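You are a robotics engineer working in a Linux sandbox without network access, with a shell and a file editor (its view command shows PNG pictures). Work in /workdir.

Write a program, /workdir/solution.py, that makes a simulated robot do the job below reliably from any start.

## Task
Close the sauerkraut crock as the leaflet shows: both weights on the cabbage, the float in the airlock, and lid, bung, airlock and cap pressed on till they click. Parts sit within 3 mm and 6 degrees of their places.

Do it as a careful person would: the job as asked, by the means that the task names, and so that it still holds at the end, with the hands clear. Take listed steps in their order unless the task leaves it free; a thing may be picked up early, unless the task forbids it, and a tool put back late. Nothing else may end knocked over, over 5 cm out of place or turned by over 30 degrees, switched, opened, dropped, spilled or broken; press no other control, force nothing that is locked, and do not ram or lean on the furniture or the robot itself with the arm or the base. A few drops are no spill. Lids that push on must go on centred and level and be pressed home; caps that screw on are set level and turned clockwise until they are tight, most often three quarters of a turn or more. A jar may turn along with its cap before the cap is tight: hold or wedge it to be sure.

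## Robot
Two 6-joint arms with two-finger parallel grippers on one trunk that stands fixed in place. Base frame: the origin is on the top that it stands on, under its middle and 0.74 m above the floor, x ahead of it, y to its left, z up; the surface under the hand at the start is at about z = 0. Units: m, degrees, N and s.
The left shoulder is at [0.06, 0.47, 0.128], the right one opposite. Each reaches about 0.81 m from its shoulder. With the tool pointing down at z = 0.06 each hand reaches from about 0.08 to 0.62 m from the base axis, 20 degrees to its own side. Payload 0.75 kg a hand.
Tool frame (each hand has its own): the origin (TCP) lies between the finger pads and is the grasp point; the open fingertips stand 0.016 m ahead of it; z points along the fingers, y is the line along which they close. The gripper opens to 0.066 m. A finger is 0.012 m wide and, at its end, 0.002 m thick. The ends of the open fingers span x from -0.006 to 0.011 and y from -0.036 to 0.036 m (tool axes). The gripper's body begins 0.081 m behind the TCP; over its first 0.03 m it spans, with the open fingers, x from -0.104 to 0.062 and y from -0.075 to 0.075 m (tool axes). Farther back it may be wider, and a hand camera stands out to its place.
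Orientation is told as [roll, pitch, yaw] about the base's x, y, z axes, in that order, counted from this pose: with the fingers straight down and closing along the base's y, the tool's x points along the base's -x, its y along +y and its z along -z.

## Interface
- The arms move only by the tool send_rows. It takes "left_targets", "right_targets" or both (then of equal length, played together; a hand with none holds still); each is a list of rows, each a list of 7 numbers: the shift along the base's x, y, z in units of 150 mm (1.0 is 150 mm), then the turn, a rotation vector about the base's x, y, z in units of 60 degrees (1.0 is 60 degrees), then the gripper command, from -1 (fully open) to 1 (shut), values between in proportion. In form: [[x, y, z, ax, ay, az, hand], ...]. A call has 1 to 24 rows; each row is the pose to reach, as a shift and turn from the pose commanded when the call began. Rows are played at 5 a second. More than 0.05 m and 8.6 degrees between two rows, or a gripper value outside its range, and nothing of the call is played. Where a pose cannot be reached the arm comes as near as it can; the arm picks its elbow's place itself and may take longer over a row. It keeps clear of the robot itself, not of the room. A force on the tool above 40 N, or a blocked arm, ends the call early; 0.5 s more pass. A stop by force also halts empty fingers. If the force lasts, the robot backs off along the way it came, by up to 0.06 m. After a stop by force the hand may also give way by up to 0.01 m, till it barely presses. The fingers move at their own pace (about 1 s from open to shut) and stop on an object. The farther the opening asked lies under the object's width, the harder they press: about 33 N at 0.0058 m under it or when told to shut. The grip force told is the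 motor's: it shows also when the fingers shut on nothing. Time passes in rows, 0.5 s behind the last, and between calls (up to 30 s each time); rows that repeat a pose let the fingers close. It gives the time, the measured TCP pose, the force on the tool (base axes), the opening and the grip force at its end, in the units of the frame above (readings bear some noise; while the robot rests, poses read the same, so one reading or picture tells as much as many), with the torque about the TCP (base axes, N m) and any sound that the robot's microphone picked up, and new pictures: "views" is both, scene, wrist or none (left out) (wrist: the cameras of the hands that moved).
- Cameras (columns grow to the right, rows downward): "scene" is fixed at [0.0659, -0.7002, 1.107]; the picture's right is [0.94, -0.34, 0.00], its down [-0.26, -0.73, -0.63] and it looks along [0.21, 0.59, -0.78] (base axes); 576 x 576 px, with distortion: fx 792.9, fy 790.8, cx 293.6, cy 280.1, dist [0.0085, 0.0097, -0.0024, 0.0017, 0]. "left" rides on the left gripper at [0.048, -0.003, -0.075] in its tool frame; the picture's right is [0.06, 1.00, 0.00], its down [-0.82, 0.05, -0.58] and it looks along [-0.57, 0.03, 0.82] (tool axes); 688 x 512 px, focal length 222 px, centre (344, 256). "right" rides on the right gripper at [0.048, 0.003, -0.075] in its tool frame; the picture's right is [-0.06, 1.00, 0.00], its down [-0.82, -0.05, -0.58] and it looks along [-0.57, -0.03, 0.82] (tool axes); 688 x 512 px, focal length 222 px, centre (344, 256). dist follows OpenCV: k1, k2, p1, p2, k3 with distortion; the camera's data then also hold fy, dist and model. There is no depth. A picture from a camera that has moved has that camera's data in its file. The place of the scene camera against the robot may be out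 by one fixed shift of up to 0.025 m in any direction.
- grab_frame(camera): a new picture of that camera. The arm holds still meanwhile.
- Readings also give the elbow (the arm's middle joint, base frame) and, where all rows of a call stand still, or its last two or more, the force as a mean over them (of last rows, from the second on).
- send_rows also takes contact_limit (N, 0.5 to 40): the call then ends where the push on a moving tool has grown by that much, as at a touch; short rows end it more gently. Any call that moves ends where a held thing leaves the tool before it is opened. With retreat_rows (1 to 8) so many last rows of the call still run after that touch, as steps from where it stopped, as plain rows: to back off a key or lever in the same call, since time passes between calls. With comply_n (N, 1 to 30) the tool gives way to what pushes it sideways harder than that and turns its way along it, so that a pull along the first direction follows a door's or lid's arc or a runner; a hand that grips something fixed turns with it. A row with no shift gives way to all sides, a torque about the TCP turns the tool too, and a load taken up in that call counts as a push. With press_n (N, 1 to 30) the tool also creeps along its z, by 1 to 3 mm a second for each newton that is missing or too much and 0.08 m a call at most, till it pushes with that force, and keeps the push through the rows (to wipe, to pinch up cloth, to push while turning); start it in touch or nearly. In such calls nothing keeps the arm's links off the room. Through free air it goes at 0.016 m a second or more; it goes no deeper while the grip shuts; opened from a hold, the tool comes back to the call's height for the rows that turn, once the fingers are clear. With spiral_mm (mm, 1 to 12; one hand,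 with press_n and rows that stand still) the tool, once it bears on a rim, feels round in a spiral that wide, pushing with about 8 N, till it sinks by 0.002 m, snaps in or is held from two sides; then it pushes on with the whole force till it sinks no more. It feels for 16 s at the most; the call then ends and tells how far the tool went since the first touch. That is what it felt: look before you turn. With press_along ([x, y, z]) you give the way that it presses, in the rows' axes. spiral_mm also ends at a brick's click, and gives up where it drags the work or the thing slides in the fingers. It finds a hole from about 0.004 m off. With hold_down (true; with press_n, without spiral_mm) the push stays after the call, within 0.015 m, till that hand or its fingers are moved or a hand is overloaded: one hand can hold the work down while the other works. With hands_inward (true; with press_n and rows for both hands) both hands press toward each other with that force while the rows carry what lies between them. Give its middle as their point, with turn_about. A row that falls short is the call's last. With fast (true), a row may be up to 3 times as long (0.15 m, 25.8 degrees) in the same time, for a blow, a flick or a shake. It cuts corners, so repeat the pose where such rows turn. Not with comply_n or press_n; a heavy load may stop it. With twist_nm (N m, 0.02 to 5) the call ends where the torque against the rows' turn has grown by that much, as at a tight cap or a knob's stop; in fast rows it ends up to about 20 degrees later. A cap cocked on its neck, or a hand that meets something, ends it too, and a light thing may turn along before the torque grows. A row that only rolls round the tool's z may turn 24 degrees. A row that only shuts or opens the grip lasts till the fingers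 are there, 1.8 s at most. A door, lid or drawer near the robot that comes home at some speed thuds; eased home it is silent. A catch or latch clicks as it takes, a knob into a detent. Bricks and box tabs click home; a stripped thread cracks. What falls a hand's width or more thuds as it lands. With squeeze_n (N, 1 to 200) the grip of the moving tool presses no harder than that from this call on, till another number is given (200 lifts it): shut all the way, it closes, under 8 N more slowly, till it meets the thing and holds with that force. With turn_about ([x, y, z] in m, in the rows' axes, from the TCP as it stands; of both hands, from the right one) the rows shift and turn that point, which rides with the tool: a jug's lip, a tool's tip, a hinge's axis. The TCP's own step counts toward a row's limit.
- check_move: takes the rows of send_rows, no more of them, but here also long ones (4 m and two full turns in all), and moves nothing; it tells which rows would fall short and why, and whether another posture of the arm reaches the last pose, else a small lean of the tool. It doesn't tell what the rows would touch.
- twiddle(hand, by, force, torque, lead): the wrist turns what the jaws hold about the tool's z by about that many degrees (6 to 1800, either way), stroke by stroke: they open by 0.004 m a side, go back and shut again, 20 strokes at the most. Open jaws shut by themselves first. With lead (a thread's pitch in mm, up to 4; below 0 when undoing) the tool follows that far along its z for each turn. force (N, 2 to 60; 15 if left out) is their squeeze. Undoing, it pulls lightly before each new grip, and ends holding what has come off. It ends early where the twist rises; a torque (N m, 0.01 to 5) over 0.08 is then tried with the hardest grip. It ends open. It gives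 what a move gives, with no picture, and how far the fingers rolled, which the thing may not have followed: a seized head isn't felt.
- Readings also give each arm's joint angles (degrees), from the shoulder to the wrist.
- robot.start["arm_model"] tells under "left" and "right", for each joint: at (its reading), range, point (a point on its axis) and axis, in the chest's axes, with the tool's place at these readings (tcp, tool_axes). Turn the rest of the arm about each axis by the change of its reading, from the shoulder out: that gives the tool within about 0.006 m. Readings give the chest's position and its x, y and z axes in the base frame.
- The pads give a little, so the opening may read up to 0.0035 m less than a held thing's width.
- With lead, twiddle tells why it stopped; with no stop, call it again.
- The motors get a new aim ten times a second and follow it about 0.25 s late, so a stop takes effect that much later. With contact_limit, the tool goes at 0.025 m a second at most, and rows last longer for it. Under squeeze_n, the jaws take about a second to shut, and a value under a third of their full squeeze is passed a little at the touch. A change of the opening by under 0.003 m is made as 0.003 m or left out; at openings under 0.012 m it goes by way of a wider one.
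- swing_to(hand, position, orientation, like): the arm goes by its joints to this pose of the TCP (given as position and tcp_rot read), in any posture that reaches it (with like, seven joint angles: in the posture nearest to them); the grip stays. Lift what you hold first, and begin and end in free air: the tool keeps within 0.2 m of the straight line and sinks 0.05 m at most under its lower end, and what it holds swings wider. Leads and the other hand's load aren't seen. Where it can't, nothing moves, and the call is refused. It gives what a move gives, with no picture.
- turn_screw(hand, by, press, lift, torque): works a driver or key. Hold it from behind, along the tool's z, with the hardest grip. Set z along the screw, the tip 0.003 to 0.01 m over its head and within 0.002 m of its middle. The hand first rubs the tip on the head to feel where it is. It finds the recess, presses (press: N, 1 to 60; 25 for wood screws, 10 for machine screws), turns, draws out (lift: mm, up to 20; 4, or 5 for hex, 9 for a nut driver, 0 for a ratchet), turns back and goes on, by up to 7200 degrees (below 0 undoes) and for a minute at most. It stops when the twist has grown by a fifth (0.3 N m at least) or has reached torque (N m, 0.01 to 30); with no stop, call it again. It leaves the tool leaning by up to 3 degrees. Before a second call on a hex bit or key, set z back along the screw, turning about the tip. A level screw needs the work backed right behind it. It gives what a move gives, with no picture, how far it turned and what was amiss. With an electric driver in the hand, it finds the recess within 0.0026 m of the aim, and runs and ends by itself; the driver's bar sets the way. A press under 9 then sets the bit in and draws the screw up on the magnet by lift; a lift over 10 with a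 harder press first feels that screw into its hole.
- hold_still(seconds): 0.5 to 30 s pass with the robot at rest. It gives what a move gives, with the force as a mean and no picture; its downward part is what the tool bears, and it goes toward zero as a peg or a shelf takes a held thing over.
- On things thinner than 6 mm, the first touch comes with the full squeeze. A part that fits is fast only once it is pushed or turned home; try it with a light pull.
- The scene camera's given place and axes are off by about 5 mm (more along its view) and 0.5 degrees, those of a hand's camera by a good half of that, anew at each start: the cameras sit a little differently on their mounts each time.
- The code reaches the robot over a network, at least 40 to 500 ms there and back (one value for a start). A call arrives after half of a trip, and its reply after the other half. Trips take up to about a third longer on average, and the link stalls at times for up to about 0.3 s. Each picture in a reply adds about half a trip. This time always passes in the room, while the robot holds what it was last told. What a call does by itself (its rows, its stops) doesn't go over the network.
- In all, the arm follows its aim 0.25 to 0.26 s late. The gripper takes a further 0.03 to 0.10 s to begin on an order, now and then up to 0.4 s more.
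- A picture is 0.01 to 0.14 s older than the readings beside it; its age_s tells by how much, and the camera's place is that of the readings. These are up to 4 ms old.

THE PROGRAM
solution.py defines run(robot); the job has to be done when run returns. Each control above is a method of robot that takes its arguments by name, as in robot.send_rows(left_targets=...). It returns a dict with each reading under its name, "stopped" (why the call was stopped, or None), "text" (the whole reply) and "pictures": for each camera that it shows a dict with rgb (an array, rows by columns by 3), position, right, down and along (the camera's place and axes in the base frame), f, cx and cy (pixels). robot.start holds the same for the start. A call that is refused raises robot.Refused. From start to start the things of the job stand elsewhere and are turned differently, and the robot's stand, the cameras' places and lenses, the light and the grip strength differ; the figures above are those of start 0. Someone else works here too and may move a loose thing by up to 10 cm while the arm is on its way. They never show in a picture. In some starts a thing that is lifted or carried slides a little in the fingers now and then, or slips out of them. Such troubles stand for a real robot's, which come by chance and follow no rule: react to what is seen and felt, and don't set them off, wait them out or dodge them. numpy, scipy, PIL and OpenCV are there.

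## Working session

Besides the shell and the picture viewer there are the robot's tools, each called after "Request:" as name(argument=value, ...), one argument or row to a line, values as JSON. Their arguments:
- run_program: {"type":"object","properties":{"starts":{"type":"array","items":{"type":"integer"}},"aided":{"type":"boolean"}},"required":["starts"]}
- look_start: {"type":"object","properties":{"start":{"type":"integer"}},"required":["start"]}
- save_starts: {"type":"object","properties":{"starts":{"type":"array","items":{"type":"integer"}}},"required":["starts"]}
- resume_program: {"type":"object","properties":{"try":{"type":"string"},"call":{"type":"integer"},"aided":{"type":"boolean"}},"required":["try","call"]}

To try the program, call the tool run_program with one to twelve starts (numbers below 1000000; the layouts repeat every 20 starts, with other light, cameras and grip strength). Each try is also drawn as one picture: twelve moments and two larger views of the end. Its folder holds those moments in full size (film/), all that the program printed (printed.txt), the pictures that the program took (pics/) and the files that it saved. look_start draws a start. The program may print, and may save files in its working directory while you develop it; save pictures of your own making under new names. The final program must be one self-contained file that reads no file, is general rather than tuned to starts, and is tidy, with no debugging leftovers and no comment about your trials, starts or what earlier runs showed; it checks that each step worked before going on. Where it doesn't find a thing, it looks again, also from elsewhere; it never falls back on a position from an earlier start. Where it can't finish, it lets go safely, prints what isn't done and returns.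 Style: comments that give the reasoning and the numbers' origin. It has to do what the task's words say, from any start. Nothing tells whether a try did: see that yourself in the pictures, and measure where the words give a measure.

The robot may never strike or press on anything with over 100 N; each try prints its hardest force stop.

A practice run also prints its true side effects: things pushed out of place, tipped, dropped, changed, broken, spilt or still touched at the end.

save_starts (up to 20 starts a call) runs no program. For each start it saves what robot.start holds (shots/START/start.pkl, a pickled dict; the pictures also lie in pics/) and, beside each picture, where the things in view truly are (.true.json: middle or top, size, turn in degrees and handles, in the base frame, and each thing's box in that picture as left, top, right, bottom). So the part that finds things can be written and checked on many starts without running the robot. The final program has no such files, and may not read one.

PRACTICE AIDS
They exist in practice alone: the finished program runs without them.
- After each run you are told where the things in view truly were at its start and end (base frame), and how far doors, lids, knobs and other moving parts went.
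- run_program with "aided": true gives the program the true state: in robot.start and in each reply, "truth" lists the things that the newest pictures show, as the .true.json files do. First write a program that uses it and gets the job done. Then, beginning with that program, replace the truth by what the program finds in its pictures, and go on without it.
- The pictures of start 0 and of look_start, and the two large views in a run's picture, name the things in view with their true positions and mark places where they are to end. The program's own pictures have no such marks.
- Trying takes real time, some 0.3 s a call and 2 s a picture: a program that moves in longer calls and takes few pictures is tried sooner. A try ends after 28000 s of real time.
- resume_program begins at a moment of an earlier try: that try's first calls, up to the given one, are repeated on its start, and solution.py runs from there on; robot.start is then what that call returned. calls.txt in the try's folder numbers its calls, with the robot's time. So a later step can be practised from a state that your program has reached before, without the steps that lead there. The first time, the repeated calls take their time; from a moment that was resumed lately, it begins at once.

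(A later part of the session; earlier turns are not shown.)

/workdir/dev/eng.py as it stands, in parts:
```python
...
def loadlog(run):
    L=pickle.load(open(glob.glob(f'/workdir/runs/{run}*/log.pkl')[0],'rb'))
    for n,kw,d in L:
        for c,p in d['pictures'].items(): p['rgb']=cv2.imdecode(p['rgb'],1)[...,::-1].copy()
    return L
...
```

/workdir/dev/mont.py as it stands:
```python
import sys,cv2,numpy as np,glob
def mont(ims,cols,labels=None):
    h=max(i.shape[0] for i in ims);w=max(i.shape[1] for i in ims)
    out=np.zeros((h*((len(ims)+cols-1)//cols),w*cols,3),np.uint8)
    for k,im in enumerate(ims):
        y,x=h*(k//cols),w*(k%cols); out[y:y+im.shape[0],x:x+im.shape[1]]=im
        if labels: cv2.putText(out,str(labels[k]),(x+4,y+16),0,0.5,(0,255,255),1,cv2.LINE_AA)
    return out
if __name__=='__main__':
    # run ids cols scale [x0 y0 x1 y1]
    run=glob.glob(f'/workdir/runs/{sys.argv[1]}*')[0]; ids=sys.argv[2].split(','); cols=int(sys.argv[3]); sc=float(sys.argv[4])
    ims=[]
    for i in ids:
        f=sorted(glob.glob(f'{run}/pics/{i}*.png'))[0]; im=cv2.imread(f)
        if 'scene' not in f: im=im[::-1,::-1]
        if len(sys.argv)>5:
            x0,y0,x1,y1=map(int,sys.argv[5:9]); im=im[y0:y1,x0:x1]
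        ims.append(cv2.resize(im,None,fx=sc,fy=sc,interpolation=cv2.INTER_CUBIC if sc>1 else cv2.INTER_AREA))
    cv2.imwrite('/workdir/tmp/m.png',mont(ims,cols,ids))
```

```bash
cd /workdir; cat runs/014/printed.txt | cut -c1-330; ls runs/014 runs/014/pics | head -30; cat dev/ov.py dev/tl.py dev/eng.py | head -120
```

```text
# python3 ov.py RUN calls cols scale [x0 y0 x1 y1]   overlay of the believed state
from tl import *
import os
SH={s.name:s for s in NM}
def states(run):
    f=glob.glob(f'/workdir/runs/{run}*')[0]+'/states.pkl'
    return pickle.load(open(f if os.path.exists(f) else '/workdir/tmp/rp/states.pkl','rb'))
def getview(L,S,i):
    k=[k for k in S if k[0]==i][0];st=S[k];v=View(st['side'],L[i][2]['pictures'][st['side']],st['gap']);v.pose,v.tool=st['pose'],st['tool']
    v.masked=np.unpackbits(st['masked']).reshape(512,688)>0;v.carried=[(SH[n],p) for n,p in st['carried']]
    return v,[(SH[n],p) for n,p,_ in st['things']]+v.carried
if __name__=='__main__':
    L=eng.loadlog(sys.argv[1]);S=states(sys.argv[1]);sc=float(sys.argv[4]);ims=[];ids=sys.argv[2].split(',')
    for i in ids:
        raw=i.endswith('r');i=int(i.rstrip('r'))
        if any(k[0]==i for k in S): v,th=getview(L,S,i);im=draw(v,[] if raw else th,sc)
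        else: im=cv2.resize(list(L[i][2]['pictures'].values())[0]['rgb'][::-1,::-1,::-1],None,fx=sc,fy=sc,interpolation=cv2.INTER_CUBIC)
        if len(sys.argv)>5: x0,y0,x1,y1=[int(int(a)*sc) for a in sys.argv[5:9]];im=im[y0:y1,x0:x1]
        ims.append(im)
    cv2.imwrite('/workdir/tmp/m.png',mont(ims,int(sys.argv[3]),ids))
from sol import *
import sol,pickle,json,time,eng,glob,sys
from mont import mont
np.set_printoptions(precision=2,suppress=True,linewidth=200)
NM={CROCK:'sauerkraut crock',WEIGHT:'crock weight',LID:'crock lid',BUNG:'rubber bung',CUP:'airlock cup',FLOAT:'airlock float',CAP:'airlock cap'}
def centre(shape,pose): return carry(pose,[0,.0315,.0153]) if shape is WEIGHT else carry(pose,shape.middle)
def terr(shape,pose,truth):
    c=centre(shape,pose);T=[np.array(t['centre']) for t in truth if t['name']==NM[shape]]
    return min((c-t for t in T),key=norm)*1e3 if T else np.full(3,np.nan)
def draw(view,things,scale=1,others=()):
    im=cv2.resize(view.rgb[...,::-1],None,fx=scale,fy=scale,interpolation=cv2.INTER_CUBIC)
    for sh,p in things:
        _,px,_=view.visible_edges(sh,p,[t for t in things if t[1] is not p])
        for x,y in (px+.5)*scale-.5: cv2.circle(im,(int(round(x)),int(round(y))),0 if scale<2 else 1,(255,0,255),-1)
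    return np.ascontiguousarray(im[::-1,::-1])
import pickle, glob, json, numpy as np, cv2
from scipy.spatial.transform import Rotation as Rot
from scipy.optimize import least_squares
from scipy.ndimage import gaussian_filter1d
np.set_printoptions(precision=4,suppress=True,linewidth=170)
R0=np.diag([-1.,1,-1])
def rv(v): return Rot.from_rotvec(v).as_matrix()
def logr(R): return Rot.from_matrix(R).as_rotvec()
def eul(r): return Rot.from_euler('xyz',r,degrees=True).as_matrix()@R0
def T(R,p):
    M=np.eye(4);M[:3,:3]=R;M[:3,3]=p;return M
inv=np.linalg.inv
def ap(M,P): return P@M[:3,:3].T+M[:3,3]
def loadlog(run):
    L=pickle.load(open(glob.glob(f'/workdir/runs/{run}*/log.pkl')[0],'rb'))
    for n,kw,d in L:
        for c,p in d['pictures'].items(): p['rgb']=cv2.imdecode(p['rgb'],1)[...,::-1].copy()
    return L
class View:
    def __init__(s,p):
        s.rgb=p['rgb'];s.img=p['rgb'].astype(np.float32);s.f=p['f'];s.fy=p.get('fy',p['f']);s.c=np.array([p['cx'],p['cy']])-0.5
        R=np.array([p['right'],p['down'],p['along']]).T;u,_,vt=np.linalg.svd(R);s.pose=T(u@vt,p['position'])
        s.dist=p.get('dist')
        s.dark=cv2.dilate((cv2.GaussianBlur(s.img,(0,0),1).max(2)<55).astype(np.uint8),np.ones((7,7)))
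    def proj(s,Pc):
        x=Pc[...,:2]/np.maximum(Pc[...,2:],1e-3)
        if s.dist is not None:
            k1,k2,p1,p2,k3=s.dist;r2=np.minimum((x**2).sum(-1,keepdims=True),4);a,b=x[...,:1],x[...,1:]
            x=x*(1+k1*r2+k2*r2**2)+np.concatenate([2*p1*a*b+p2*(r2+2*a*a),p1*(r2+2*b*b)+2*p2*a*b],-1)
        return x*[s.f,s.fy]+s.c
def circ(r,z,n,a0=0,a1=2*np.pi,c=(0,0)):
    a=a0+(np.arange(n)+.5)*(a1-a0)/n
    return np.c_[c[0]+r*np.cos(a),c[1]+r*np.sin(a),np.full(n,z)],np.c_[-np.sin(a),np.cos(a),0*a]
def line(a,b,n):
    a,b=np.array(a,float),np.array(b,float);t=(np.arange(n)[:,None]+.5)/n
    return a+t*(b-a),np.tile((b-a)/np.linalg.norm(b-a),(n,1))
def sil(r,z0,z1,eye,n):
    d=np.hypot(*eye[:2]);a=np.arctan2(eye[1],eye[0]);b=np.arccos(min(r/d,1))
    return [line([r*np.cos(a+s*b),r*np.sin(a+s*b),z0],[r*np.cos(a+s*b),r*np.sin(a+s*b),z1],n) for s in(-1,1)]
D=dict(cR=.078,cH=.135,cr=.064,cl=.125,cb=.075,cz=.09,
 lR=.078,lH=.036,l1=.02,l0=.008,lc=.021,lh=.013,lp=.063,
 bR=.018,bH=.026,b0=.014,bp=.0125,bh=.0055,
 fR=.0115,fH=.036,kR=.022,kH=.016,
 uR=.0185,uH=.077,u0=.022,us=.005,ui=.0165,
 wR=.062,wc=.002,wt=.015,wH=.031,wl=.023,ww=.006,wy=.027)
def model(name,d,eye):
    """edges, inside"""
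    def rev(solids,circles,cyl):
        E=[circ(r,z,int(24+r*900)) for r,z in circles]
        for r,z0,z1 in cyl: E+=sil(r,z0,z1,eye,int(3+(z1-z0)*200))
        def ins(P,m=3e-4):
            r=np.hypot(P[...,0],P[...,1]);z=P[...,2]
            return np.any([(r>a+m*(a>0)-1e-9)&(r<b-m)&(z>z0+m)&(z<z1-m) for a,b,z0,z1 in solids],0)
        return E,ins
    g=type('o',(),d)
    if name=='sauerkraut crock':
        return rev([(g.cr,g.cR,g.cl,g.cH),(g.cr,g.cb,0,g.cl+.001),(0,g.cr+.001,0,g.cz)],[(g.cR,g.cH),(g.cr,g.cH),(g.cR,g.cl),(g.cr,g.cz)],[(g.cb,0.02,.11)])
    if name=='crock lid':
        return rev([(g.lh,g.lR,g.l0,g.l1),(g.lh,g.lc,0,g.lH),(g.lh,g.lp,0,g.l1)],[(g.lR,g.l1),(g.lR,g.l0),(g.lc,g.lH),(g.lh,g.lH),(g.lc,g.l1)],[(g.lc,g.l1,g.lH)])
    if name=='rubber bung':
        return rev([(g.bh,g.bR,g.b0,g.bH),(g.bh,g.bp,0,g.bH)],[(g.bR,g.bH),(g.bR,g.b0),(g.bh,g.bH),(g.bp,0)],[(g.bR,g.b0,g.bH)])
    if name=='airlock float':
        return rev([(0,g.fR,0,g.fH)],[(g.fR,g.fH),(g.fR,0)],[(g.fR,0,g.fH)])
    if name=='airlock cap':
        return rev([(0,g.kR,0,g.kH)],[(g.kR,g.kH),(g.kR,0)],[(g.kR,0,g.kH)])
    if name=='airlock cup':
        return rev([(g.ui,g.uR,g.u0,g.uH),(0,g.uR,g.u0,g.u0+.003),(0,g.us,0,g.u0+.002)],[(g.uR,g.uH),(g.uR,g.u0)],[(g.uR,g.u0,g.uH),(g.us,0.003,g.u0)])
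    if name=='crock weight':
        a=np.arcsin(g.wc/g.wR);h=g.wR*np.cos(a);E=[]
        for z in(g.wt,0): E+=[circ(g.wR,z,40,a,np.pi-a),line([-h,g.wc,z],[h,g.wc,z],26)]
        c=[(-g.wl,g.wy-g.ww),(g.wl,g.wy-g.ww),(g.wl,g.wy+g.ww),(-g.wl,g.wy+g.ww)]
        for i in range(4): E.append(line([*c[i],g.wH],[*c[(i+1)%4],g.wH],3 if i%2 else 10))
        def ins(P,m=3e-4):
            x,y,z=P[...,0],P[...,1],P[...,2]
            return (np.hypot(x,y)<g.wR-m)&(y>g.wc+m)&(z>m)&(z<g.wt-m)|(abs(x)<g.wl-m)&(abs(y-g.wy)<g.ww-m)&(z>m)&(z<g.wH-m)
        return E,ins
def pose_of(t,d=D):
    c=np.array(t['centre']);Rz=rv([0,0,np.radians(t['yaw'])]);n=t['name']
    if n=='airlock cup' and t['tilt']>80:
        R=Rz@rv([0,-np.pi/2,0]);c[2]=d['uR'];return T(R,c-R[:,2]*d['uH']/2)
    c[2]=t['foot_top_z'][0]
    if n=='crock weight': c-=Rz[:,1]*(d['wR']+d['wc'])/2
    return T(Rz,c)
NAMES=['sauerkraut crock','crock lid','rubber bung','airlock float','airlock cap','airlock cup','crock weight']
def pts(name,d,eye):cat: runs/014/printed.txt: No such file or directory
ls: cannot access 'runs/014': No such file or directory
ls: cannot access 'runs/014/pics': No such file or directory
```

```bash
cd /workdir; ls runs; cat runs/014*/printed.txt | cut -c1-300; ls runs/014*/ 
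```

```text
002_start14
003_start13
004_start4
005_start4
006_start4
007_start4
008_start4
009_start4
010_start4
011_start4
012_start4
013_start4
014_start4
survey cpu 11 85.5
   crock [330.  25.  68.] 9 err[-0.3 -1.8 -0.4] tilt 0.1/0
   lid [ 234. -206.   18.] 10 err[-1.7 -1.2 -0.1] tilt 0.1/0
   weight [343. 221.   8.] 8 err[ 1.  -2.  -0.6] tilt 0.0/0
   weight [253. 348.   7.] 8 err[ 2.3 -0.7 -0.9] tilt 0.4/0
   cap [481.  21.   8.] 4 err[-0.4 -3.2  0. ] tilt 0.0/0
   bung [173.  -3.  13.] 7 err[-0.6 -0.8  0. ] tilt 0.1/0
   float [477. 174.  18.] 7 err[ 1.1 -2.6 -0. ] tilt 0.1/0
   airlock [ 431. -353.   18.] 10 err[-2.7 -2.8 -0.5] tilt 90.2/90
   left dq [0.18, 0.22, -0.5, -1.69, -0.48, -3.57] sd [0.17, 0.08, 0.14, 0.04, 0.12, 0.4] mount [0.1 0.7 0.7]mm [ 0.2  0.  -0.1]deg base [-0.3  1.2  1.7] 1.0
   right dq [-0.24, -0.1, 0.16, -0.32, 1.11, 2.15] sd [0.17, 0.07, 0.13, 0.03, 0.1, 0.4] mount [-0.3  1.1 -0.9]mm [-0.1  0.   0. ]deg base [ 0.  -1.1 -0.4] 1.0
== take weight left 1.1 lean 10 at [253. 348.   7.] to [330.  25.  98.]
[35] t101 look l gap 36.1 | weight err[ 2.3 -0.9 -1. ] tilt 0.2/0 sup 0.96
[37] t103 look l gap 36.1 | weight err[ 2.3 -0.9 -1. ] tilt 0.2/0 sup 0.93
   lower 0.3 from [-3.3  1.2 23.5] via [-1.   0.3 23.5] [-1.2  0.7 13.9] [0.1 0.  5.7] [-0.8  0.6  0.4] [-0.6  0.6  0.3] ang [-0.3 -0.7 -0.1] F[-2.3  2.6 10.1]
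[44] t112 look l gap 13.6 | held weight err[ 1.5 -1.2 -0.7] tilt 0.6/0 sup 0.96 slid [0.9 0.6 0.3]mm [-0.1 -0.4 -0.6]deg
[46] t114 look l gap 13.6 | held weight err[ 1.2 -0.9 -0.6] tilt 0.5/1 sup 0.89 slid [-0.1 -0.  -0.5]mm [ 0.4 -0.1  0.2]deg
[49] t123 look l gap 13.6 | crock err[-0.2 -1.8 -0.4] tilt 0.1/0 sup 0.94 | held weight err[ 0.5 -2.3 -1. ] tilt 1.9/3 sup 0.91 slid [0.3 0.1 0.1]mm [-0.  -0.1  0.3]deg
   lower -0.3 from [2.2 0.  8.3] via [ 0.5  1.1 -0.4] [ 0.5  0.9 -0.1] [-0.1 -0.6 -0.3] ang [1.4 0.8 0.1] F[ 4.2 -7.7 -0.8]
[53] t128 look l gap 13.6 | crock err[-0.2 -1.8 -0.4] tilt 0.1/0 sup 0.95 | held weight err[ 0.1 -1.5 -0.9] tilt 1.3/3 sup 0.91 slid [-0.1 -0.  -0.1]mm [-0.1 -0.4  0.2]deg
   lower 0.1 from [-0.4 -0.3 16.7] via [-0.2 -0.4 11.4] [-0.6  0.6  5.9] [-0.6  0.4  1.2] [-0.3  0.2  0.1] ang [1.1 0.6 0. ] F[ 1.6 -3.4 -3.1]
   lower 0.4 from [-2.1 -0.8 25.1] via [-0.  -0.4 18.8] [-0.5 -0.1 13. ] [-1.1 -0.1  7. ] [0.3 0.5 1.4] [ 0.1 -0.4  0.4] ang [ 0.6 -0.3 -0.1] F[ 6.5 -8.   0.4]
[66] t145 look l gap 35.4 | weight err[-0.4 -2.2  2.2] tilt 6.9/0 sup 0.82
   sits weight False [ 2.  -0.8 -0.2]mm [  3.2  -6.5 -59.2]deg
== take weight left 1.3 lean 10 at [343. 221.   8.] to [330.  25.  98.]
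[70] t156 look l gap 35.4 | weight err[ 0.8 -2.  -0.7] tilt 0.1/0 sup 0.97
[72] t158 look l gap 35.4 | weight err[ 0.8 -2.  -0.7] tilt 0.1/0 sup 0.97
   lower -0.1 from [ 1.1  2.1 21.8] via [ 0.6  0.8 12.3] [-0.4  0.1  3.1] [-0.4  0.  -0.1] ang [-0.1  0.7 -0.2] F[ 0.8 -0.1  3. ]
[77] t164 look l gap 13.6 | held weight err[ 0.5 -1.8 -1.2] tilt 0.9/0 sup 0.94 slid [-0.3 -0.  -0.3]mm [-0.2  0.8 -0.1]deg
   glide miss [ -1.1  -0.  -10.3]mm [ 0.5  1.1 -0.4]deg F[ 0.2  0.3 -5.8]
[79] t167 look l gap 13.6 | held weight err[ 0.8 -1.8 -1.3] tilt 1.8/1 sup 0.98 slid [-0.3 -0.  -0.1]mm [ 0.1 -0.2  0.1]deg
[82] t177 look l gap 13.6 | crock err[-0.4 -1.7 -0.4] tilt 0.1/0 sup 0.96 | held weight err[ 0.3 -0.9  0.4] tilt 4.6/4 sup 0.68 slid [ 0.7 -1.  -1.2]mm [-0.3 -0.2  1. ]deg
   lower -1.3 from [ 2.5  2.2 19.8] via [-0.8  0.1 15.2] [0.5 0.3 6.5] [-0.2  0.4  1.3] [0.1 0.5 1.4] [ 0.6 -0.3 -1.3] ang [-0.2 -0.1 -0.1] F[  5.6 -10.2  -0.3]
[88] t185 look l gap 13.6 | crock err[-0.4 -1.7 -0.4] tilt 0.1/0 sup 0.95 | held weight err[ 0.  -1.3 -0.8] tilt 1.3/1 sup 0.94 slid [-0.9  0.8 -2. ]mm [ 0.2  1.  -0.7]deg
   lower 0.3 from [ 0.2 -1.5 13.7] via [ 0.  -0.2  7.3] [-0.1  0.6  1.1] [-0.7  0.6  0.3] ang [-1.  -0.2 -0. ] F[ 2.8 -7.2 -1.2]
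   lower 0.7 from [ 1.1  1.6 25.3] via [ 0.8  0.2 20.8] [-0.   0.3 16.8] [-0.5  0.4 10.2] [-0.4  1.4  3.4] [0.2 0.4 0.7] ang [-1.9 -0.2  0.2] F[ 2.1 -4.7 -2.7]
[100] t200 look l gap 35.4 | weight err[ 0.  -1.3 -2.1] tilt 1.2/0 sup 0.91
   sits weight False [ 1.9 -0.7  1.1]mm [  2.8  -4.7 -59.9]deg
   sits weight True [-0.2  1.  -1.6]mm [ -1.2   0.8 119.8]deg
   sits weight False [ 1.9 -0.7  1.1]mm [  2.8  -4.7 -59.9]deg
== take weight left 3.2 lean 13 at [354.  37. 109.] to [330.  25.  98.]
[103] t204 look l gap 35.4 | weight err[-0.1 -2.9  3.1] tilt 6.1/0 sup 0.79
[105] t206 look l gap 35.4 | weight err[-0.3 -2.9  3.1] tilt 5.9/0 sup 0.81
   lower 10.6 from [ 0.6  2.4 30.1] via [ 0.4  1.1 29.3] [-0.5 -0.  22.6] [-0.1  0.9 14.7] [-0.4  0.  10.6] ang [-1.7 -0.7  0.1] F[ 3.5 -4.5  2.6]
the fingers met something beside the weight
   sits weight False [ 1.7 -0.5  0.9]mm [  3.4  -5.2 -59.7]deg
== take weight left 4.2 lean 14 at [353.  38. 109.] to [330.  25.  98.]
[113] t216 look l gap 35.4 | weight err[-0.4 -2.9  3.1] tilt 6.1/0 sup 0.79
[115] t219 look l gap 35.4 | weight err[-0.5 -2.9  3.1] tilt 6.3/0 sup 0.75
   lower -0.1 from [-0.9  0.8 25. ] via [-0.2  0.7 16.1] [-0.7 -0.1  6.6] [ 0.3  0.2 -0.1] ang [-0.3  0.   0.1] F[ 0.8 -1.5  2.4]
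[120] t225 look l gap 14.3 | held weight err[-0.2 -2.   3.3] tilt 5.6/1 sup 0.77 slid [-0.5 -0.8  0.2]mm [-0.4  1.  -0. ]deg
   glide miss [-0.7 -0.9 -7.9]mm [0.8 0.7 0.1]deg F[-2.4  2.  -6.1]
[122] t228 look l gap 13.6 | held weight err[-1.1 -2.3 -1.3] tilt 5.5/4 sup 0.87 slid [-0.4 -0.2 -4.1]mm [ 0.3  0.3 -0.1]deg
[124] t230 look l gap 13.6 | crock err[-0.5 -2.1 -0.4] tilt 0.1/0 sup 0.94 | held weight err[-0.5 -2.2 -1.1] tilt 0.4/2 sup 0.89 slid [ 0.2  0.1 -0.3]mm [-0.  -0.1  0.3]deg
   lower 0.7 from [ 2.5  0.8 28.5] via [ 0.5 -0.7 28.9] [ 2.  -1.8 22. ] [-0.1  0.1 21.1] [-0.9  0.5  6.7] [0.5 0.4 1.1] [ 0.4 -0.2  0.7] ang [-0.4  0.5  0.2] F[ 3.9 -4.   0.7]
[131] t238 look l gap 13.6 | crock err[-0.4 -2.1 -0.4] tilt 0.1/0 sup 0.94 | held weight err[-1.4 -2.4 -1.1] tilt 0.8/2 sup 0.94 slid [-0.  -0.   0.2]mm [-0.2 -0.  -0. ]deg
   lower -1.0 from [ 0.3 -0.2 18. ] via [-0.5  0.5  9.8] [-0.4  0.8  5.8] [-0.4  0.2 -1. ] ang [-0.6  0.7  0.1] F[ 2.7 -4.8 -0.9]
   lower -0.4 from [-2.1 -0.8 24. ] via [-0.7 -0.3 18.4] [ 0.  -0.4 14. ] [-0.5 -0.1 10. ] [ 0.5 -0.4  5.2] [ 0.   0.6 -0.4] ang [-0.9 -0.3  0.2] F[ 2.  -2.5  1.7]
[143] t254 look l gap 35.4 | weight err[-0.4 -2.9 -2.5] tilt 1.2/0 sup 0.99
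   sits weight True [ 0.5  0.5 -1.2]mm [ -1.1   0.5 -60.3]deg
== take lid right 1.0 lean 20 at [ 234. -206.   18.] to [329.  25. 127.]
[147] t266 look r gap 66.0 | lid err[-2.3 -1.4  0.1] tilt 0.0/0 sup 0.89
[149] t268 look r gap 66.0 | lid err[-2.3 -1.4  0.1] tilt 0.0/0 sup 0.9
   lower 0.1 from [-1.3 -1.1 24.3] via [-0.7 -0.2 16.3] [-0.9 -0.8  7.5] [-0.3 -0.7  0.1] ang [ 0.  -0.1  0. ] F[0.5 0.  3. ]
[154] t274 look r gap 45.3 | held lid err[-2.2 -1.4 -0.1] tilt 0.1/0 sup 0.92 slid [ 0.2 -0.2  0.2]mm [-0.  -0.1 -0. ]deg
[156] t277 look r gap 45.3 | held lid err[-2.1 -1.4  0.5] tilt 0.2/0 sup 0.91 slid [0.  0.1 0. ]mm [ 0.2 -0.1  0. ]deg
[159] t285 look r gap 45.3 | crock err[-0.6 -2.2 -0.4] tilt 0.1/0 sup 0.95 | held lid err[-0.8 -3.4  0. ] tilt 0.9/1 sup 0.96 slid [-0.1 -0.1 -0.5]mm [-0.1  0.1 -0. ]deg
[161] t288 look r gap 45.3 | held lid err[-1.  -1.9  0.2] tilt 1.6/2 sup 0.94 slid [ 0.  0. -0.]mm [ 0.1  0.  -0. ]deg
   lower 0.2 from [-2.7  1.8 11.1] via [ 0.1  0.8 10.3] [ 0.1 -0.1  2.2] [-0.1  0.1  0.2] ang [-1.6  0.  -0.3] F[ 6.6 12.9  1. ]
[165] t292 look r gap 45.3 | held lid err[-0.8 -2.7  0.2] tilt 1.6/2 sup 0.95 slid [ 0. -0. -0.]mm [ 0. -0.  0.]deg
   lower 2.0 from [-0.3 -0.  13.2] via [-0.4 -0.4  6.2] [ 0.1 -0.1  2.3] [-0.6  0.1  2.2] [-0.8 -0.5  2. ] [-0.3 -0.   2. ] ang [-0.9 -0.5 -0.2] F[ 0.7  2.7 -0.1]
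     press [ 0.   0.1 -1. ]mm [ 0.1 -0.   0. ]deg F[4.7 7.9 5.3] gap 45.1
     press [-0.2 -0.2 -1.3]mm [ 0.4 -0.1  0. ]deg F[2.3 2.6 7.6] gap 45.1
     press [-0.1 -0.9 -1.3]mm [ 0.3 -0.1  0. ]deg F[2.3 1.4 9.9] gap 45.1
     press [-0.1 -1.  -1.5]mm [ 0.4 -0.1  0.1]deg F[ 4.2  6.8 15.1] gap 45.1
     press [-0.2 -1.1 -2.2]mm [ 0.3 -0.1  0.3]deg F[ 3.4  6.6 17.9] gap 45.1
  [176] send_rows: None ['heard: snap']
     press [ 0.  -0.7 -3.5]mm [0.5 0.1 0.4]deg F[ 5.8 10.4 22.8] gap 45.1
     press [ 0.1 -0.8 -3.3]mm [ 0.4 -0.   0.4]deg F[ 2.9  5.6 -0.8] gap 45.1
[181] t313 look r gap 66.0 | lid err[-0.9 -2.   0.2] tilt 0.1/0 sup 0.91
   sits lid True [-0.4  0.2  0.2]mm [ 0.  -0.1  0. ]deg
== take bung right 2.8 lean 23 at [173.  -3.  13.] to [329.  25. 149.]
[184] t318 look r gap 60.0 | bung err[-1.  -0.8  0.3] tilt 0.2/0 sup 0.88
[186] t321 look r gap 60.0 | bung err[-1.  -0.8  0.3] tilt 0.2/0 sup 0.81
   lower -0.4 from [-3.7 -3.9 20. ] via [-1.8 -2.  20. ] [ 0.7 -1.  19.9] [-0.4  0.6 12.3] [ 0.  -0.3  2.2] [-0.2 -0.1 -0.4] ang [ 0.6 -0.8  0.3] F[-1.5  1.4  1.3]
[193] t329 look r gap 29.0 | held bung err[ 1.1  2.4 -3.2] tilt 1.1/1 sup 0.56 slid [ 2.9  4.5 -3.7]mm [ 1.1  0.1 -0.7]deg
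   glide miss [-1.  -4.5 -9.5]mm [-1.3  0.6 -0.8]deg F[-0.1  1.3 -4.7]
[195] t332 look r gap 28.8 | held bung err[ 1.3  2.8 -4.3] tilt 0.8/1 sup 0.56 slid [ 0.2  0.7 -0.4]mm [ 0.5  0.2 -0. ]deg
[197] t336 look r gap 28.8 | lid err[-0.6 -2.2  0.2] tilt 0.0/0 sup 0.9 | held bung err[ 2.1  1.4 -3.6] tilt 0.5/1 sup 0.60 slid [ 0.1  0.4 -0.3]mm [ 0.1 -0.3  0. ]deg
   lower -1.1 from [ 1.7  3.7 25.2] via [ 1.4  1.5 24. ] [ 1.2  0.6 11.2] [1.5 1.7 1. ] [ 0.3  0.8 -1.1] ang [-1.1  0.8  0.1] F[2.9 7.8 1.8]
[202] t342 look r gap 34.7 | lid err[-0.6 -2.2  0.3] tilt 0.0/0 sup 0.79 | held bung err[-0.8 -2.5  0.3] tilt 3.2/3 sup 0.79 slid [-2.1 -5.   3.9]mm [-1.7  0.8 -0. ]deg
   glide miss [ 2.   3.9 -7.6]mm [-0.7 -0.1  0.2]deg F[ 5.4 12.   2.6]
   lower 10.5 from [-2.6 -3.8 22.1] via [ 2.   3.5 14.5] [-0.8 -1.  13.1] [ 0.5  0.9 10.8] [ 0.2  0.9 10.5] ang [-0.4 -0.   0.3] F[2.2 3.4 1.6]
     press [-0.6 -1.  -4.5]mm [-0.3  0.1  0. ]deg F[2.9 5.1 2.2] gap 34.7
     press [-0.4 -1.1 -9.6]mm [-0.3  0.   0.1]deg F[ 4.3  7.1 10.1] gap 34.7
     press [-0.5 -1.1 -9.8]mm [-0.  -0.1  0.1]deg F[ 3.6  4.8 15.2] gap 34.7
  [210] send_rows: None ['heard: snap']
     press [ -0.2  -0.7 -10.7]mm [ 0.3 -0.1 -0.1]deg F[ 3.7  3.8 13.8] gap 35.0
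     press [ -0.1  -0.8 -10.6]mm [ 0.2 -0.  -0. ]deg F[-0.9 -3.5 -5. ] gap 34.7
[215] t359 look r gap 59.8 | bung err[-0.8 -2.4  0.2] tilt 0.6/0 sup 0.87
   sits bung True [-0.2 -0.1  0. ]mm [ -0.1   0.6 -10. ]deg
== take airlock right 3.1 lean 38 at [ 431. -353.   18.] to [329.  25. 153.]
[219] t368 look r gap 59.8 | airlock err[-12.4  78.6  -0.7] tilt 90.3/90 sup None
the airlock isn't where it was
   found [221..224] airlock [ 439. -436.   19.] err[-4.2 -3.8 -0.3] tilt 90.1/90
== take airlock right 3.2 lean 38 at [ 439. -436.   19.] to [329.  25. 153.]
[228] t390 look r gap 59.8 | airlock err[-4.3 -3.7 -0. ] tilt 89.8/90 sup 0.93
[230] t392 look r gap 59.8 | airlock err[-4.3 -3.6  0. ] tilt 89.7/90 sup 0.95
   lower -0.8 from [-0.8  0.7 23.2] via [-0.6 -1.  15.3] [-0.1 -0.5  6. ] [ 0.1 -0.  -0.8] ang [-0.4 -0.3 -0.2] F[0.8 0.6 2.4]
[235] t398 look r gap 35.2 | held airlock err[-4.4 -2.3  1.2] tilt 87.3/90 sup 0.93 slid [ 1.6 -0.5  0.1]mm [-0.7 -2.4 -0. ]deg
[237] t401 look r gap 35.2 | held airlock err[-4.1 -2.4  1.2] tilt 87.4/90 sup 0.86 slid [ 0.1  0.1 -0.1]mm [ 0.  0. -0.]deg
[240] t411 look r gap 35.2 | bung err[-0.8 -2.2  0.2] tilt 0.3/0 sup 0.75 | held airlock err[-1.2 -3.   1. ] tilt 2.1/4 sup 0.79 slid [ 0.3 -0.2  0.1]mm [-1.  -0.1  0.2]deg
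   lower -0.7 from [ 2.9 -1.1 19.4] via [-0.1 -0.3 17.9] [-0.8  0.3 10.4] [0.2 0.3 2.4] [-0.5  0.2 -0.7] ang [-2.2 -0.1 -0.1] F[-0.2  2.   2.9]
[245] t416 look r gap 35.2 | bung err[-0.7 -2.2  0.1] tilt 0.1/0 sup 0.78 | held airlock err[-1.2 -2.5  0.5] tilt 1.9/5 sup 0.76 slid [ 0.2  0.3 -0.2]mm [ 0.5 -0.1  0. ]deg
   lower 2.6 from [-0.8  0.4 25.9] via [-0.3  0.4 20.8] [ 0.4  0.6 15.1] [ 0.   0.7 10.3] [0.4 0.5 5.7] [0.3 0.5 3.2] [0.5 0.7 2.6] ang [-1.1 -1.   0.2] F[-0.3  0.4  6.9]
     press [-0.1 -0.1 -0.5]mm [ 0.1 -0.   0. ]deg F[ 0.6  1.9 14.4] gap 35.2
     press [-0.1 -0.  -0.7]mm [0.2 0.2 0. ]deg F[ 0.7  1.4 15.6] gap 35.2
     press [-0.2 -0.1 -0.8]mm [0.  0.1 0.1]deg F[ 1.4  2.6 20.9] gap 35.2
  [255] send_rows: None ['heard: snap']
     press [-0.5 -1.9 -1.9]mm [-0.3  0.5  0. ]deg F[-2.  -3.6 26.5] gap 35.2
     press [-0.5 -2.  -1.7]mm [-0.3  0.4  0. ]deg F[-3.7 -5.7  9.7] gap 35.2
   glide miss [  0.    3.4 -11.9]mm [-0.8  0.9  0.2]deg F[-0.6  0.1 -3.2]
[260] t437 look r gap 60.3 | airlock err[-0.9 -3.   0.4] tilt 0.2/0 sup 0.9
   sits airlock True [-0.1 -0.7  0.6]mm [-0.  -0.2 60. ]deg
neither hand can take the float to its place
neither hand can take the float to its place
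neither hand can take the float to its place
neither hand can take the float to its place
neither hand can take the float to its place
neither hand can take the float to its place
neither hand can take the float to its place
neither hand can take the float to its place
Traceback (most recent call last):
  File "solution.py", line 1642, in run
    try: _run(R);print('END cpu',round(time.process_time()))
         ~~~~^^^
  File "solution.py", line 1533, in run
    Job(robot).work()
    ~~~~~~~~~~~~~~~^^
  File "solution.py", line 1527, in work
    raise Setback(f"the {STEPS[done - 1].shape.name} wouldn't go in")
<run_path>.Setback: the float wouldn't go in

calls.txt
film
film.png
log.pkl
pics
printed.txt
solution.py
states.pkl
```

```bash
cd /workdir/dev; python3 ov.py 014 66,66r,100,143 2 2 170 130 520 400
```

```text
(no output)
```

View /workdir/tmp/m.png

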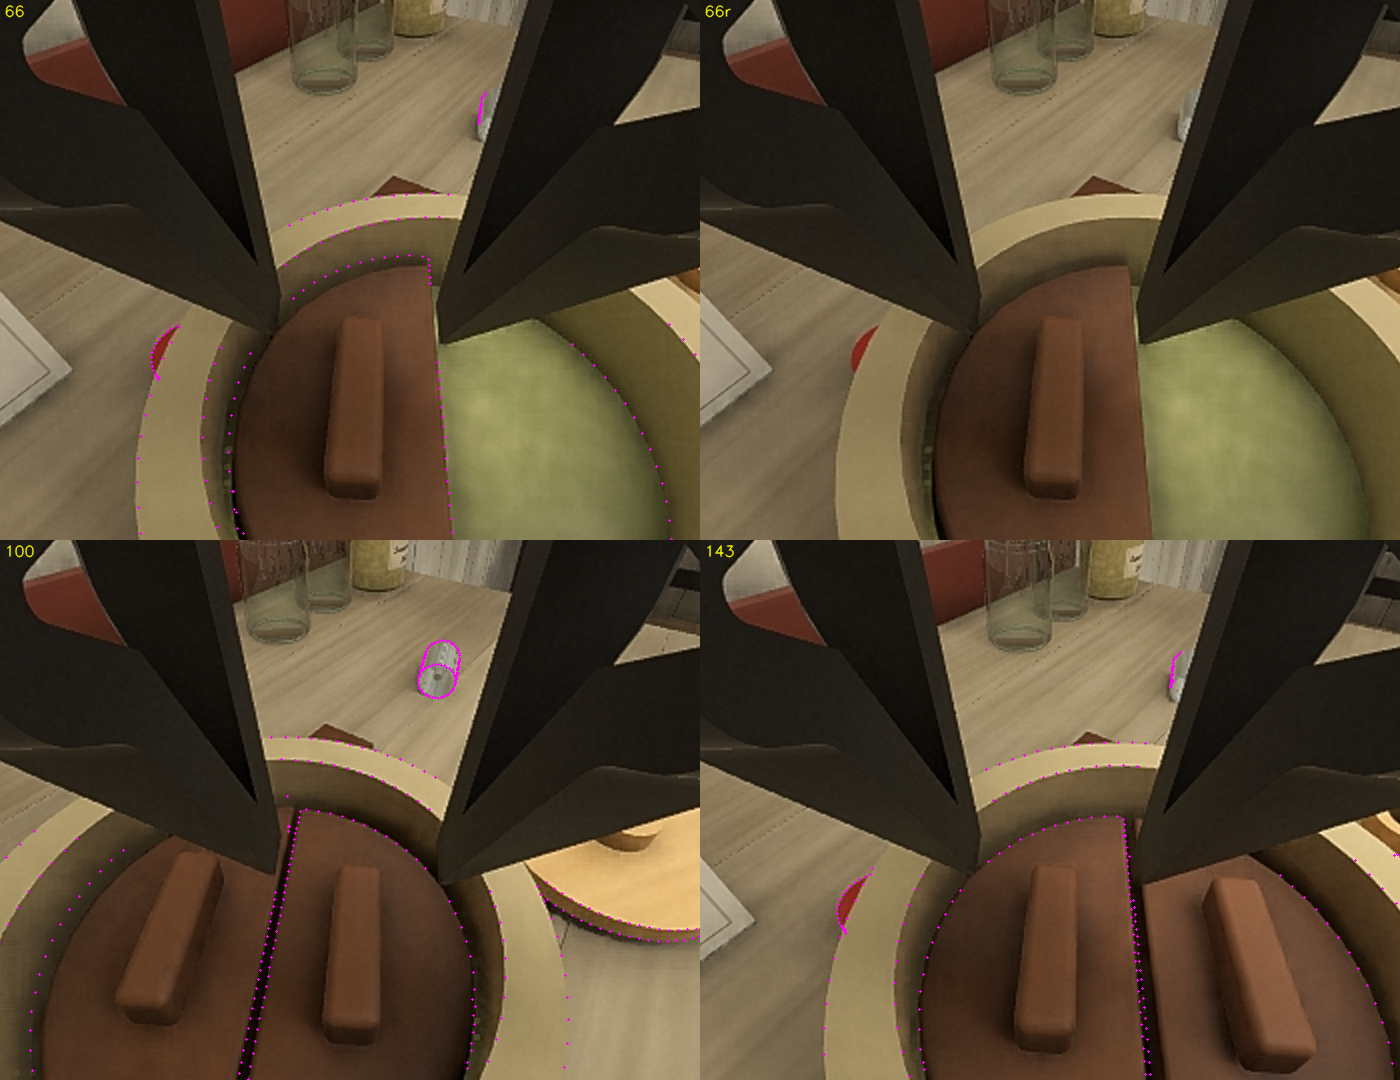

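```bash
cd /workdir; ls; ls start0/pics shots | head -50; python3 -c "
import json,glob
f=sorted(glob.glob('shots/4/pics/*scene*.true.json'))[0]
d=json.load(open(f))
for t in (d if isinstance(d,list) else d.get('things',d)): print(t)
" | cut -c1-420
```

```text
dev
pics
runs
shots
solution.py
start0
tmp
shots:
0
1
10
11
12
13
14
15
16
17
18
19
2
3
4
5
6
7
8
9

start0/pics:
000_left.json
000_left.png
000_right.json
000_right.png
000_scene.json
000_scene.png
{'name': 'sauerkraut crock', 'centre': [0.33, 0.027, 0.068], 'size': [0.156, 0.156, 0.135], 'yaw': 93.0, 'tilt': 0, 'foot_top_z': [0.0, 0.135], 'box': [227, 236, 318, 347]}
{'name': 'crock weight', 'centre': [0.255, 0.352, 0.016], 'size': [0.123, 0.06, 0.031], 'yaw': -55.0, 'tilt': 0, 'foot_top_z': [0.0, 0.031], 'box': [98, 225, 160, 257]}
{'name': 'crock weight', 'centre': [0.343, 0.228, 0.016], 'size': [0.123, 0.06, 0.031], 'yaw': -10.0, 'tilt': 0, 'foot_top_z': [0.0, 0.031], 'box': [184, 233, 241, 275]}
{'name': 'airlock float', 'centre': [0.476, 0.177, 0.018], 'size': [0.023, 0.023, 0.036], 'yaw': 129.0, 'tilt': 0, 'foot_top_z': [0.0, 0.036], 'box': [268, 214, 279, 234]}
{'name': 'crock lid', 'centre': [0.236, -0.205, 0.018], 'size': [0.156, 0.156, 0.036], 'yaw': -124.0, 'tilt': 0, 'foot_top_z': [0.0, 0.036], 'box': [284, 381, 376, 470]}
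{'name': 'rubber bung', 'centre': [0.174, -0.002, 0.013], 'size': [0.036, 0.036, 0.026], 'yaw': 107.0, 'tilt': 0, 'foot_top_z': [0.0, 0.026], 'box': [209, 360, 231, 381]}
{'name': 'airlock cup', 'centre': [0.434, -0.35, 0.019], 'size': [0.037, 0.037, 0.077], 'yaw': -71.0, 'tilt': 90, 'foot_top_z': [0.0, 0.037], 'box': [448, 384, 497, 417]}
{'name': 'airlock cap', 'centre': [0.481, 0.024, 0.008], 'size': [0.044, 0.044, 0.016], 'yaw': 81.0, 'tilt': 0, 'foot_top_z': [0.0, 0.016], 'box': [320, 261, 336, 277]}
{'name': 'leaflet', 'centre': [0.635, 0.276, 0.133], 'size': [0.42, 0.193, 0.265], 'yaw': -91.0, 'tilt': 0, 'foot_top_z': [0.0, 0.265], 'box': [201, 4, 400, 241]}
{'name': 'mason jar', 'centre': [0.65, -0.34, 0.063], 'size': [0.08, 0.076, 0.125], 'yaw': -99.0, 'tilt': 0, 'foot_top_z': [0.0, 0.125], 'box': [518, 273, 580, 347]}
```

View /workdir/start0/pics/000_scene.png

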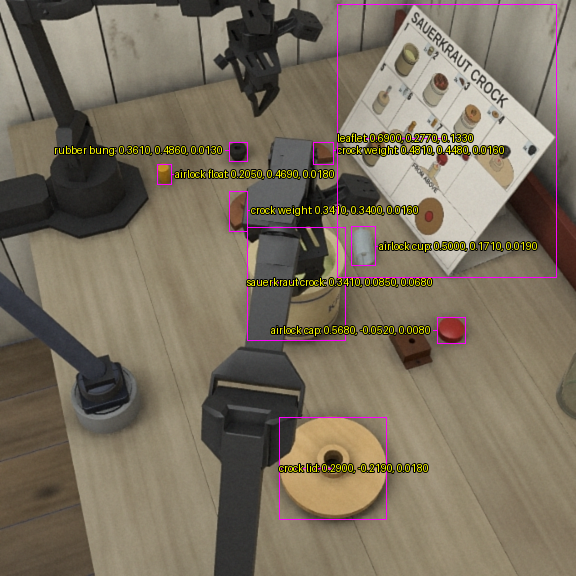

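```bash
cd /workdir; ls -t tmp | head -80; ls pics | head; ls runs/002*/pics | head -40
```

```text
m.png
rp
c2.pkl
c1.pkl
wr16.png
wr12.png
wr8.png
wr4.png
wr0.png
sc18.png
sc12.png
sc6.png
sc0.png
000_left.json
000_left.png
000_right.json
000_right.png
000_scene.json
000_scene.png
```

```bash
cd /workdir/dev; cat > lf.py <<'E'
# rectify the leaflet from the scene pictures of several starts, with the crock's label
import json,glob,cv2,numpy as np
from mont import mont
ims=[]
for s in range(20):
    f=glob.glob(f'/workdir/shots/{s}/pics/*scene.true.json')[0];d=json.load(open(f));T=d if isinstance(d,list) else d.get('things',d)
    L=[t for t in T if t['name']=='leaflet'];C=[t for t in T if t['name']=='sauerkraut crock']
    if L: print(s,L[0]['box'],L[0]['centre'],L[0]['yaw'],C and C[0]['yaw'])
E
python3 lf.py; ls ../runs/002*/ ../runs/003*/ ../runs/004*/; python3 -c "
import eng
for r in ('002','003','004'):
    try:
        L=eng.loadlog(r);print(r,[(i,list(d['pictures'])) for i,(n,k,d) in enumerate(L) if d['pictures']][:60])
    except Exception as e: print(r,e)"
```

```text
0 [337, 4, 556, 277] [0.69, 0.277, 0.133] -84.0 61.0
2 [74, -21, 346, 150] [0.633, 0.245, 0.133] -88.0 139.0
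3 [270, 51, 423, 225] [0.633, 0.354, 0.133] -85.0 77.0
4 [201, 4, 400, 241] [0.635, 0.276, 0.133] -91.0 93.0
5 [239, 5, 450, 214] [0.585, 0.292, 0.133] -84.0 102.0
6 [225, -5, 446, 253] [0.591, 0.225, 0.133] -93.0 8.0
7 [47, -22, 313, 141] [0.565, 0.197, 0.133] -86.0 88.0
8 [152, -21, 383, 181] [0.661, 0.323, 0.133] -92.0 9.0
10 [217, 152, 365, 287] [0.615, 0.376, 0.133] -91.0 145.0
12 [176, 100, 363, 268] [0.602, 0.244, 0.133] -100.0 -146.0
13 [169, 77, 351, 278] [0.531, 0.193, 0.133] -88.0 -90.0
15 [-5, 111, 189, 373] [0.633, 0.208, 0.133] -88.0 -84.0
16 [322, -14, 535, 254] [0.677, 0.177, 0.133] -89.0 48.0
17 [226, 37, 425, 248] [0.528, 0.406, 0.133] -85.0 -19.0
18 [-8, 132, 201, 419] [0.68, 0.353, 0.133] -85.0 -14.0
19 [301, 38, 495, 245] [0.684, 0.18, 0.133] -91.0 178.0
../runs/002_start14/:
pics

../runs/003_start13/:
calls.txt
film
film.png
log.pkl
pics
printed.txt
solution.py

../runs/004_start4/:
calls.txt
film
film.png
log.pkl
pics
printed.txt
solution.py
002 list index out of range
003 [(0, ['scene', 'right', 'left']), (3, ['left']), (6, ['left']), (9, ['left']), (12, ['left']), (15, ['left']), (18, ['left']), (22, ['left']), (25, ['left']), (27, ['left']), (29, ['left']), (32, ['left']), (34, ['left']), (36, ['left']), (39, ['left']), (41, ['left']), (43, ['left']), (46, ['left']), (48, ['left']), (52, ['left']), (56, ['right']), (59, ['right']), (63, ['right']), (66, ['right']), (70, ['right']), (73, ['right']), (75, ['scene'])]
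004 [(0, ['scene', 'right', 'left']), (3, ['scene']), (6, ['left']), (7, ['right']), (10, ['left']), (11, ['right']), (14, ['left']), (15, ['right']), (18, ['left']), (19, ['right']), (22, ['left']), (23, ['right']), (26, ['left']), (27, ['right']), (30, ['left']), (31, ['right']), (35, ['right']), (36, ['scene']), (39, ['right']), (40, ['scene']), (43, ['right']), (44, ['scene']), (47, ['right']), (48, ['scene']), (51, ['right']), (52, ['scene']), (56, ['right']), (57, ['scene']), (124, ['left']), (126, ['left']), (128, ['left']), (130, ['left']), (132, ['left']), (134, ['left']), (136, ['left']), (138, ['left']), (140, ['left']), (142, ['left']), (144, ['left']), (146, ['left']), (148, ['left']), (150, ['left']), (152, ['left']), (154, ['left']), (156, ['left']), (158, ['left']), (160, ['left']), (162, ['left']), (164, ['left']), (166, ['left']), (168, ['left']), (170, ['left']), (172, ['left']), (174, ['left']), (176, ['left']), (178, ['left']), (180, ['left']), (182, ['left']), (185, ['right']), (187, ['right'])]
```

```bash
cd /workdir/dev; python3 -c "
import eng,cv2,numpy as np
from mont import mont
L=eng.loadlog('003')
ids=[3,6,9,12,15,18,22,25,27,29,32,34,36,39,41,43,46,48]
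cv2.imwrite('/workdir/tmp/m.png',mont([cv2.resize(L[i][2]['pictures']['left']['rgb'][::-1,::-1,::-1],None,fx=.33,fy=.33,interpolation=cv2.INTER_AREA) for i in ids],6,[str(i) for i in ids]))"
```

```text
(no output)
```

View /workdir/tmp/m.png

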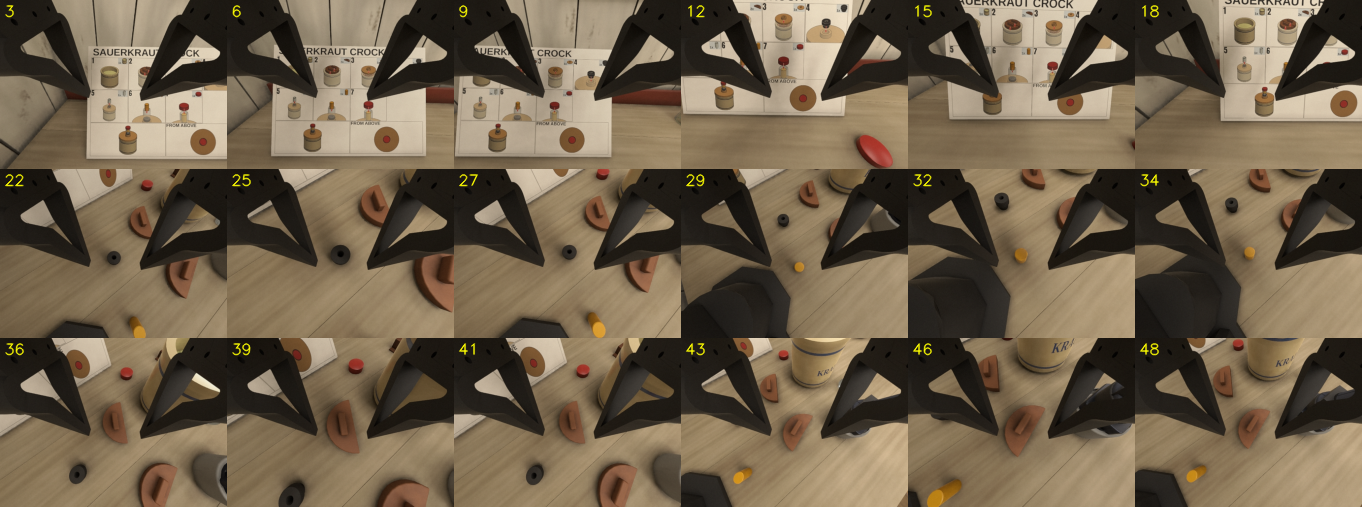

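```bash
cd /workdir/dev; python3 -c "
import eng,cv2,numpy as np
from mont import mont
L=eng.loadlog('003')
g=lambda i:L[i][2]['pictures']['left']['rgb'][::-1,::-1,::-1]
a=cv2.resize(g(18)[20:380,250:560],None,fx=2.2,fy=2.2,interpolation=cv2.INTER_CUBIC);b=cv2.resize(g(15)[20:380,200:510],None,fx=2.2,fy=2.2,interpolation=cv2.INTER_CUBIC)
cv2.imwrite('/workdir/tmp/m.png',np.hstack([a,b]))"
```

```text
(no output)
```

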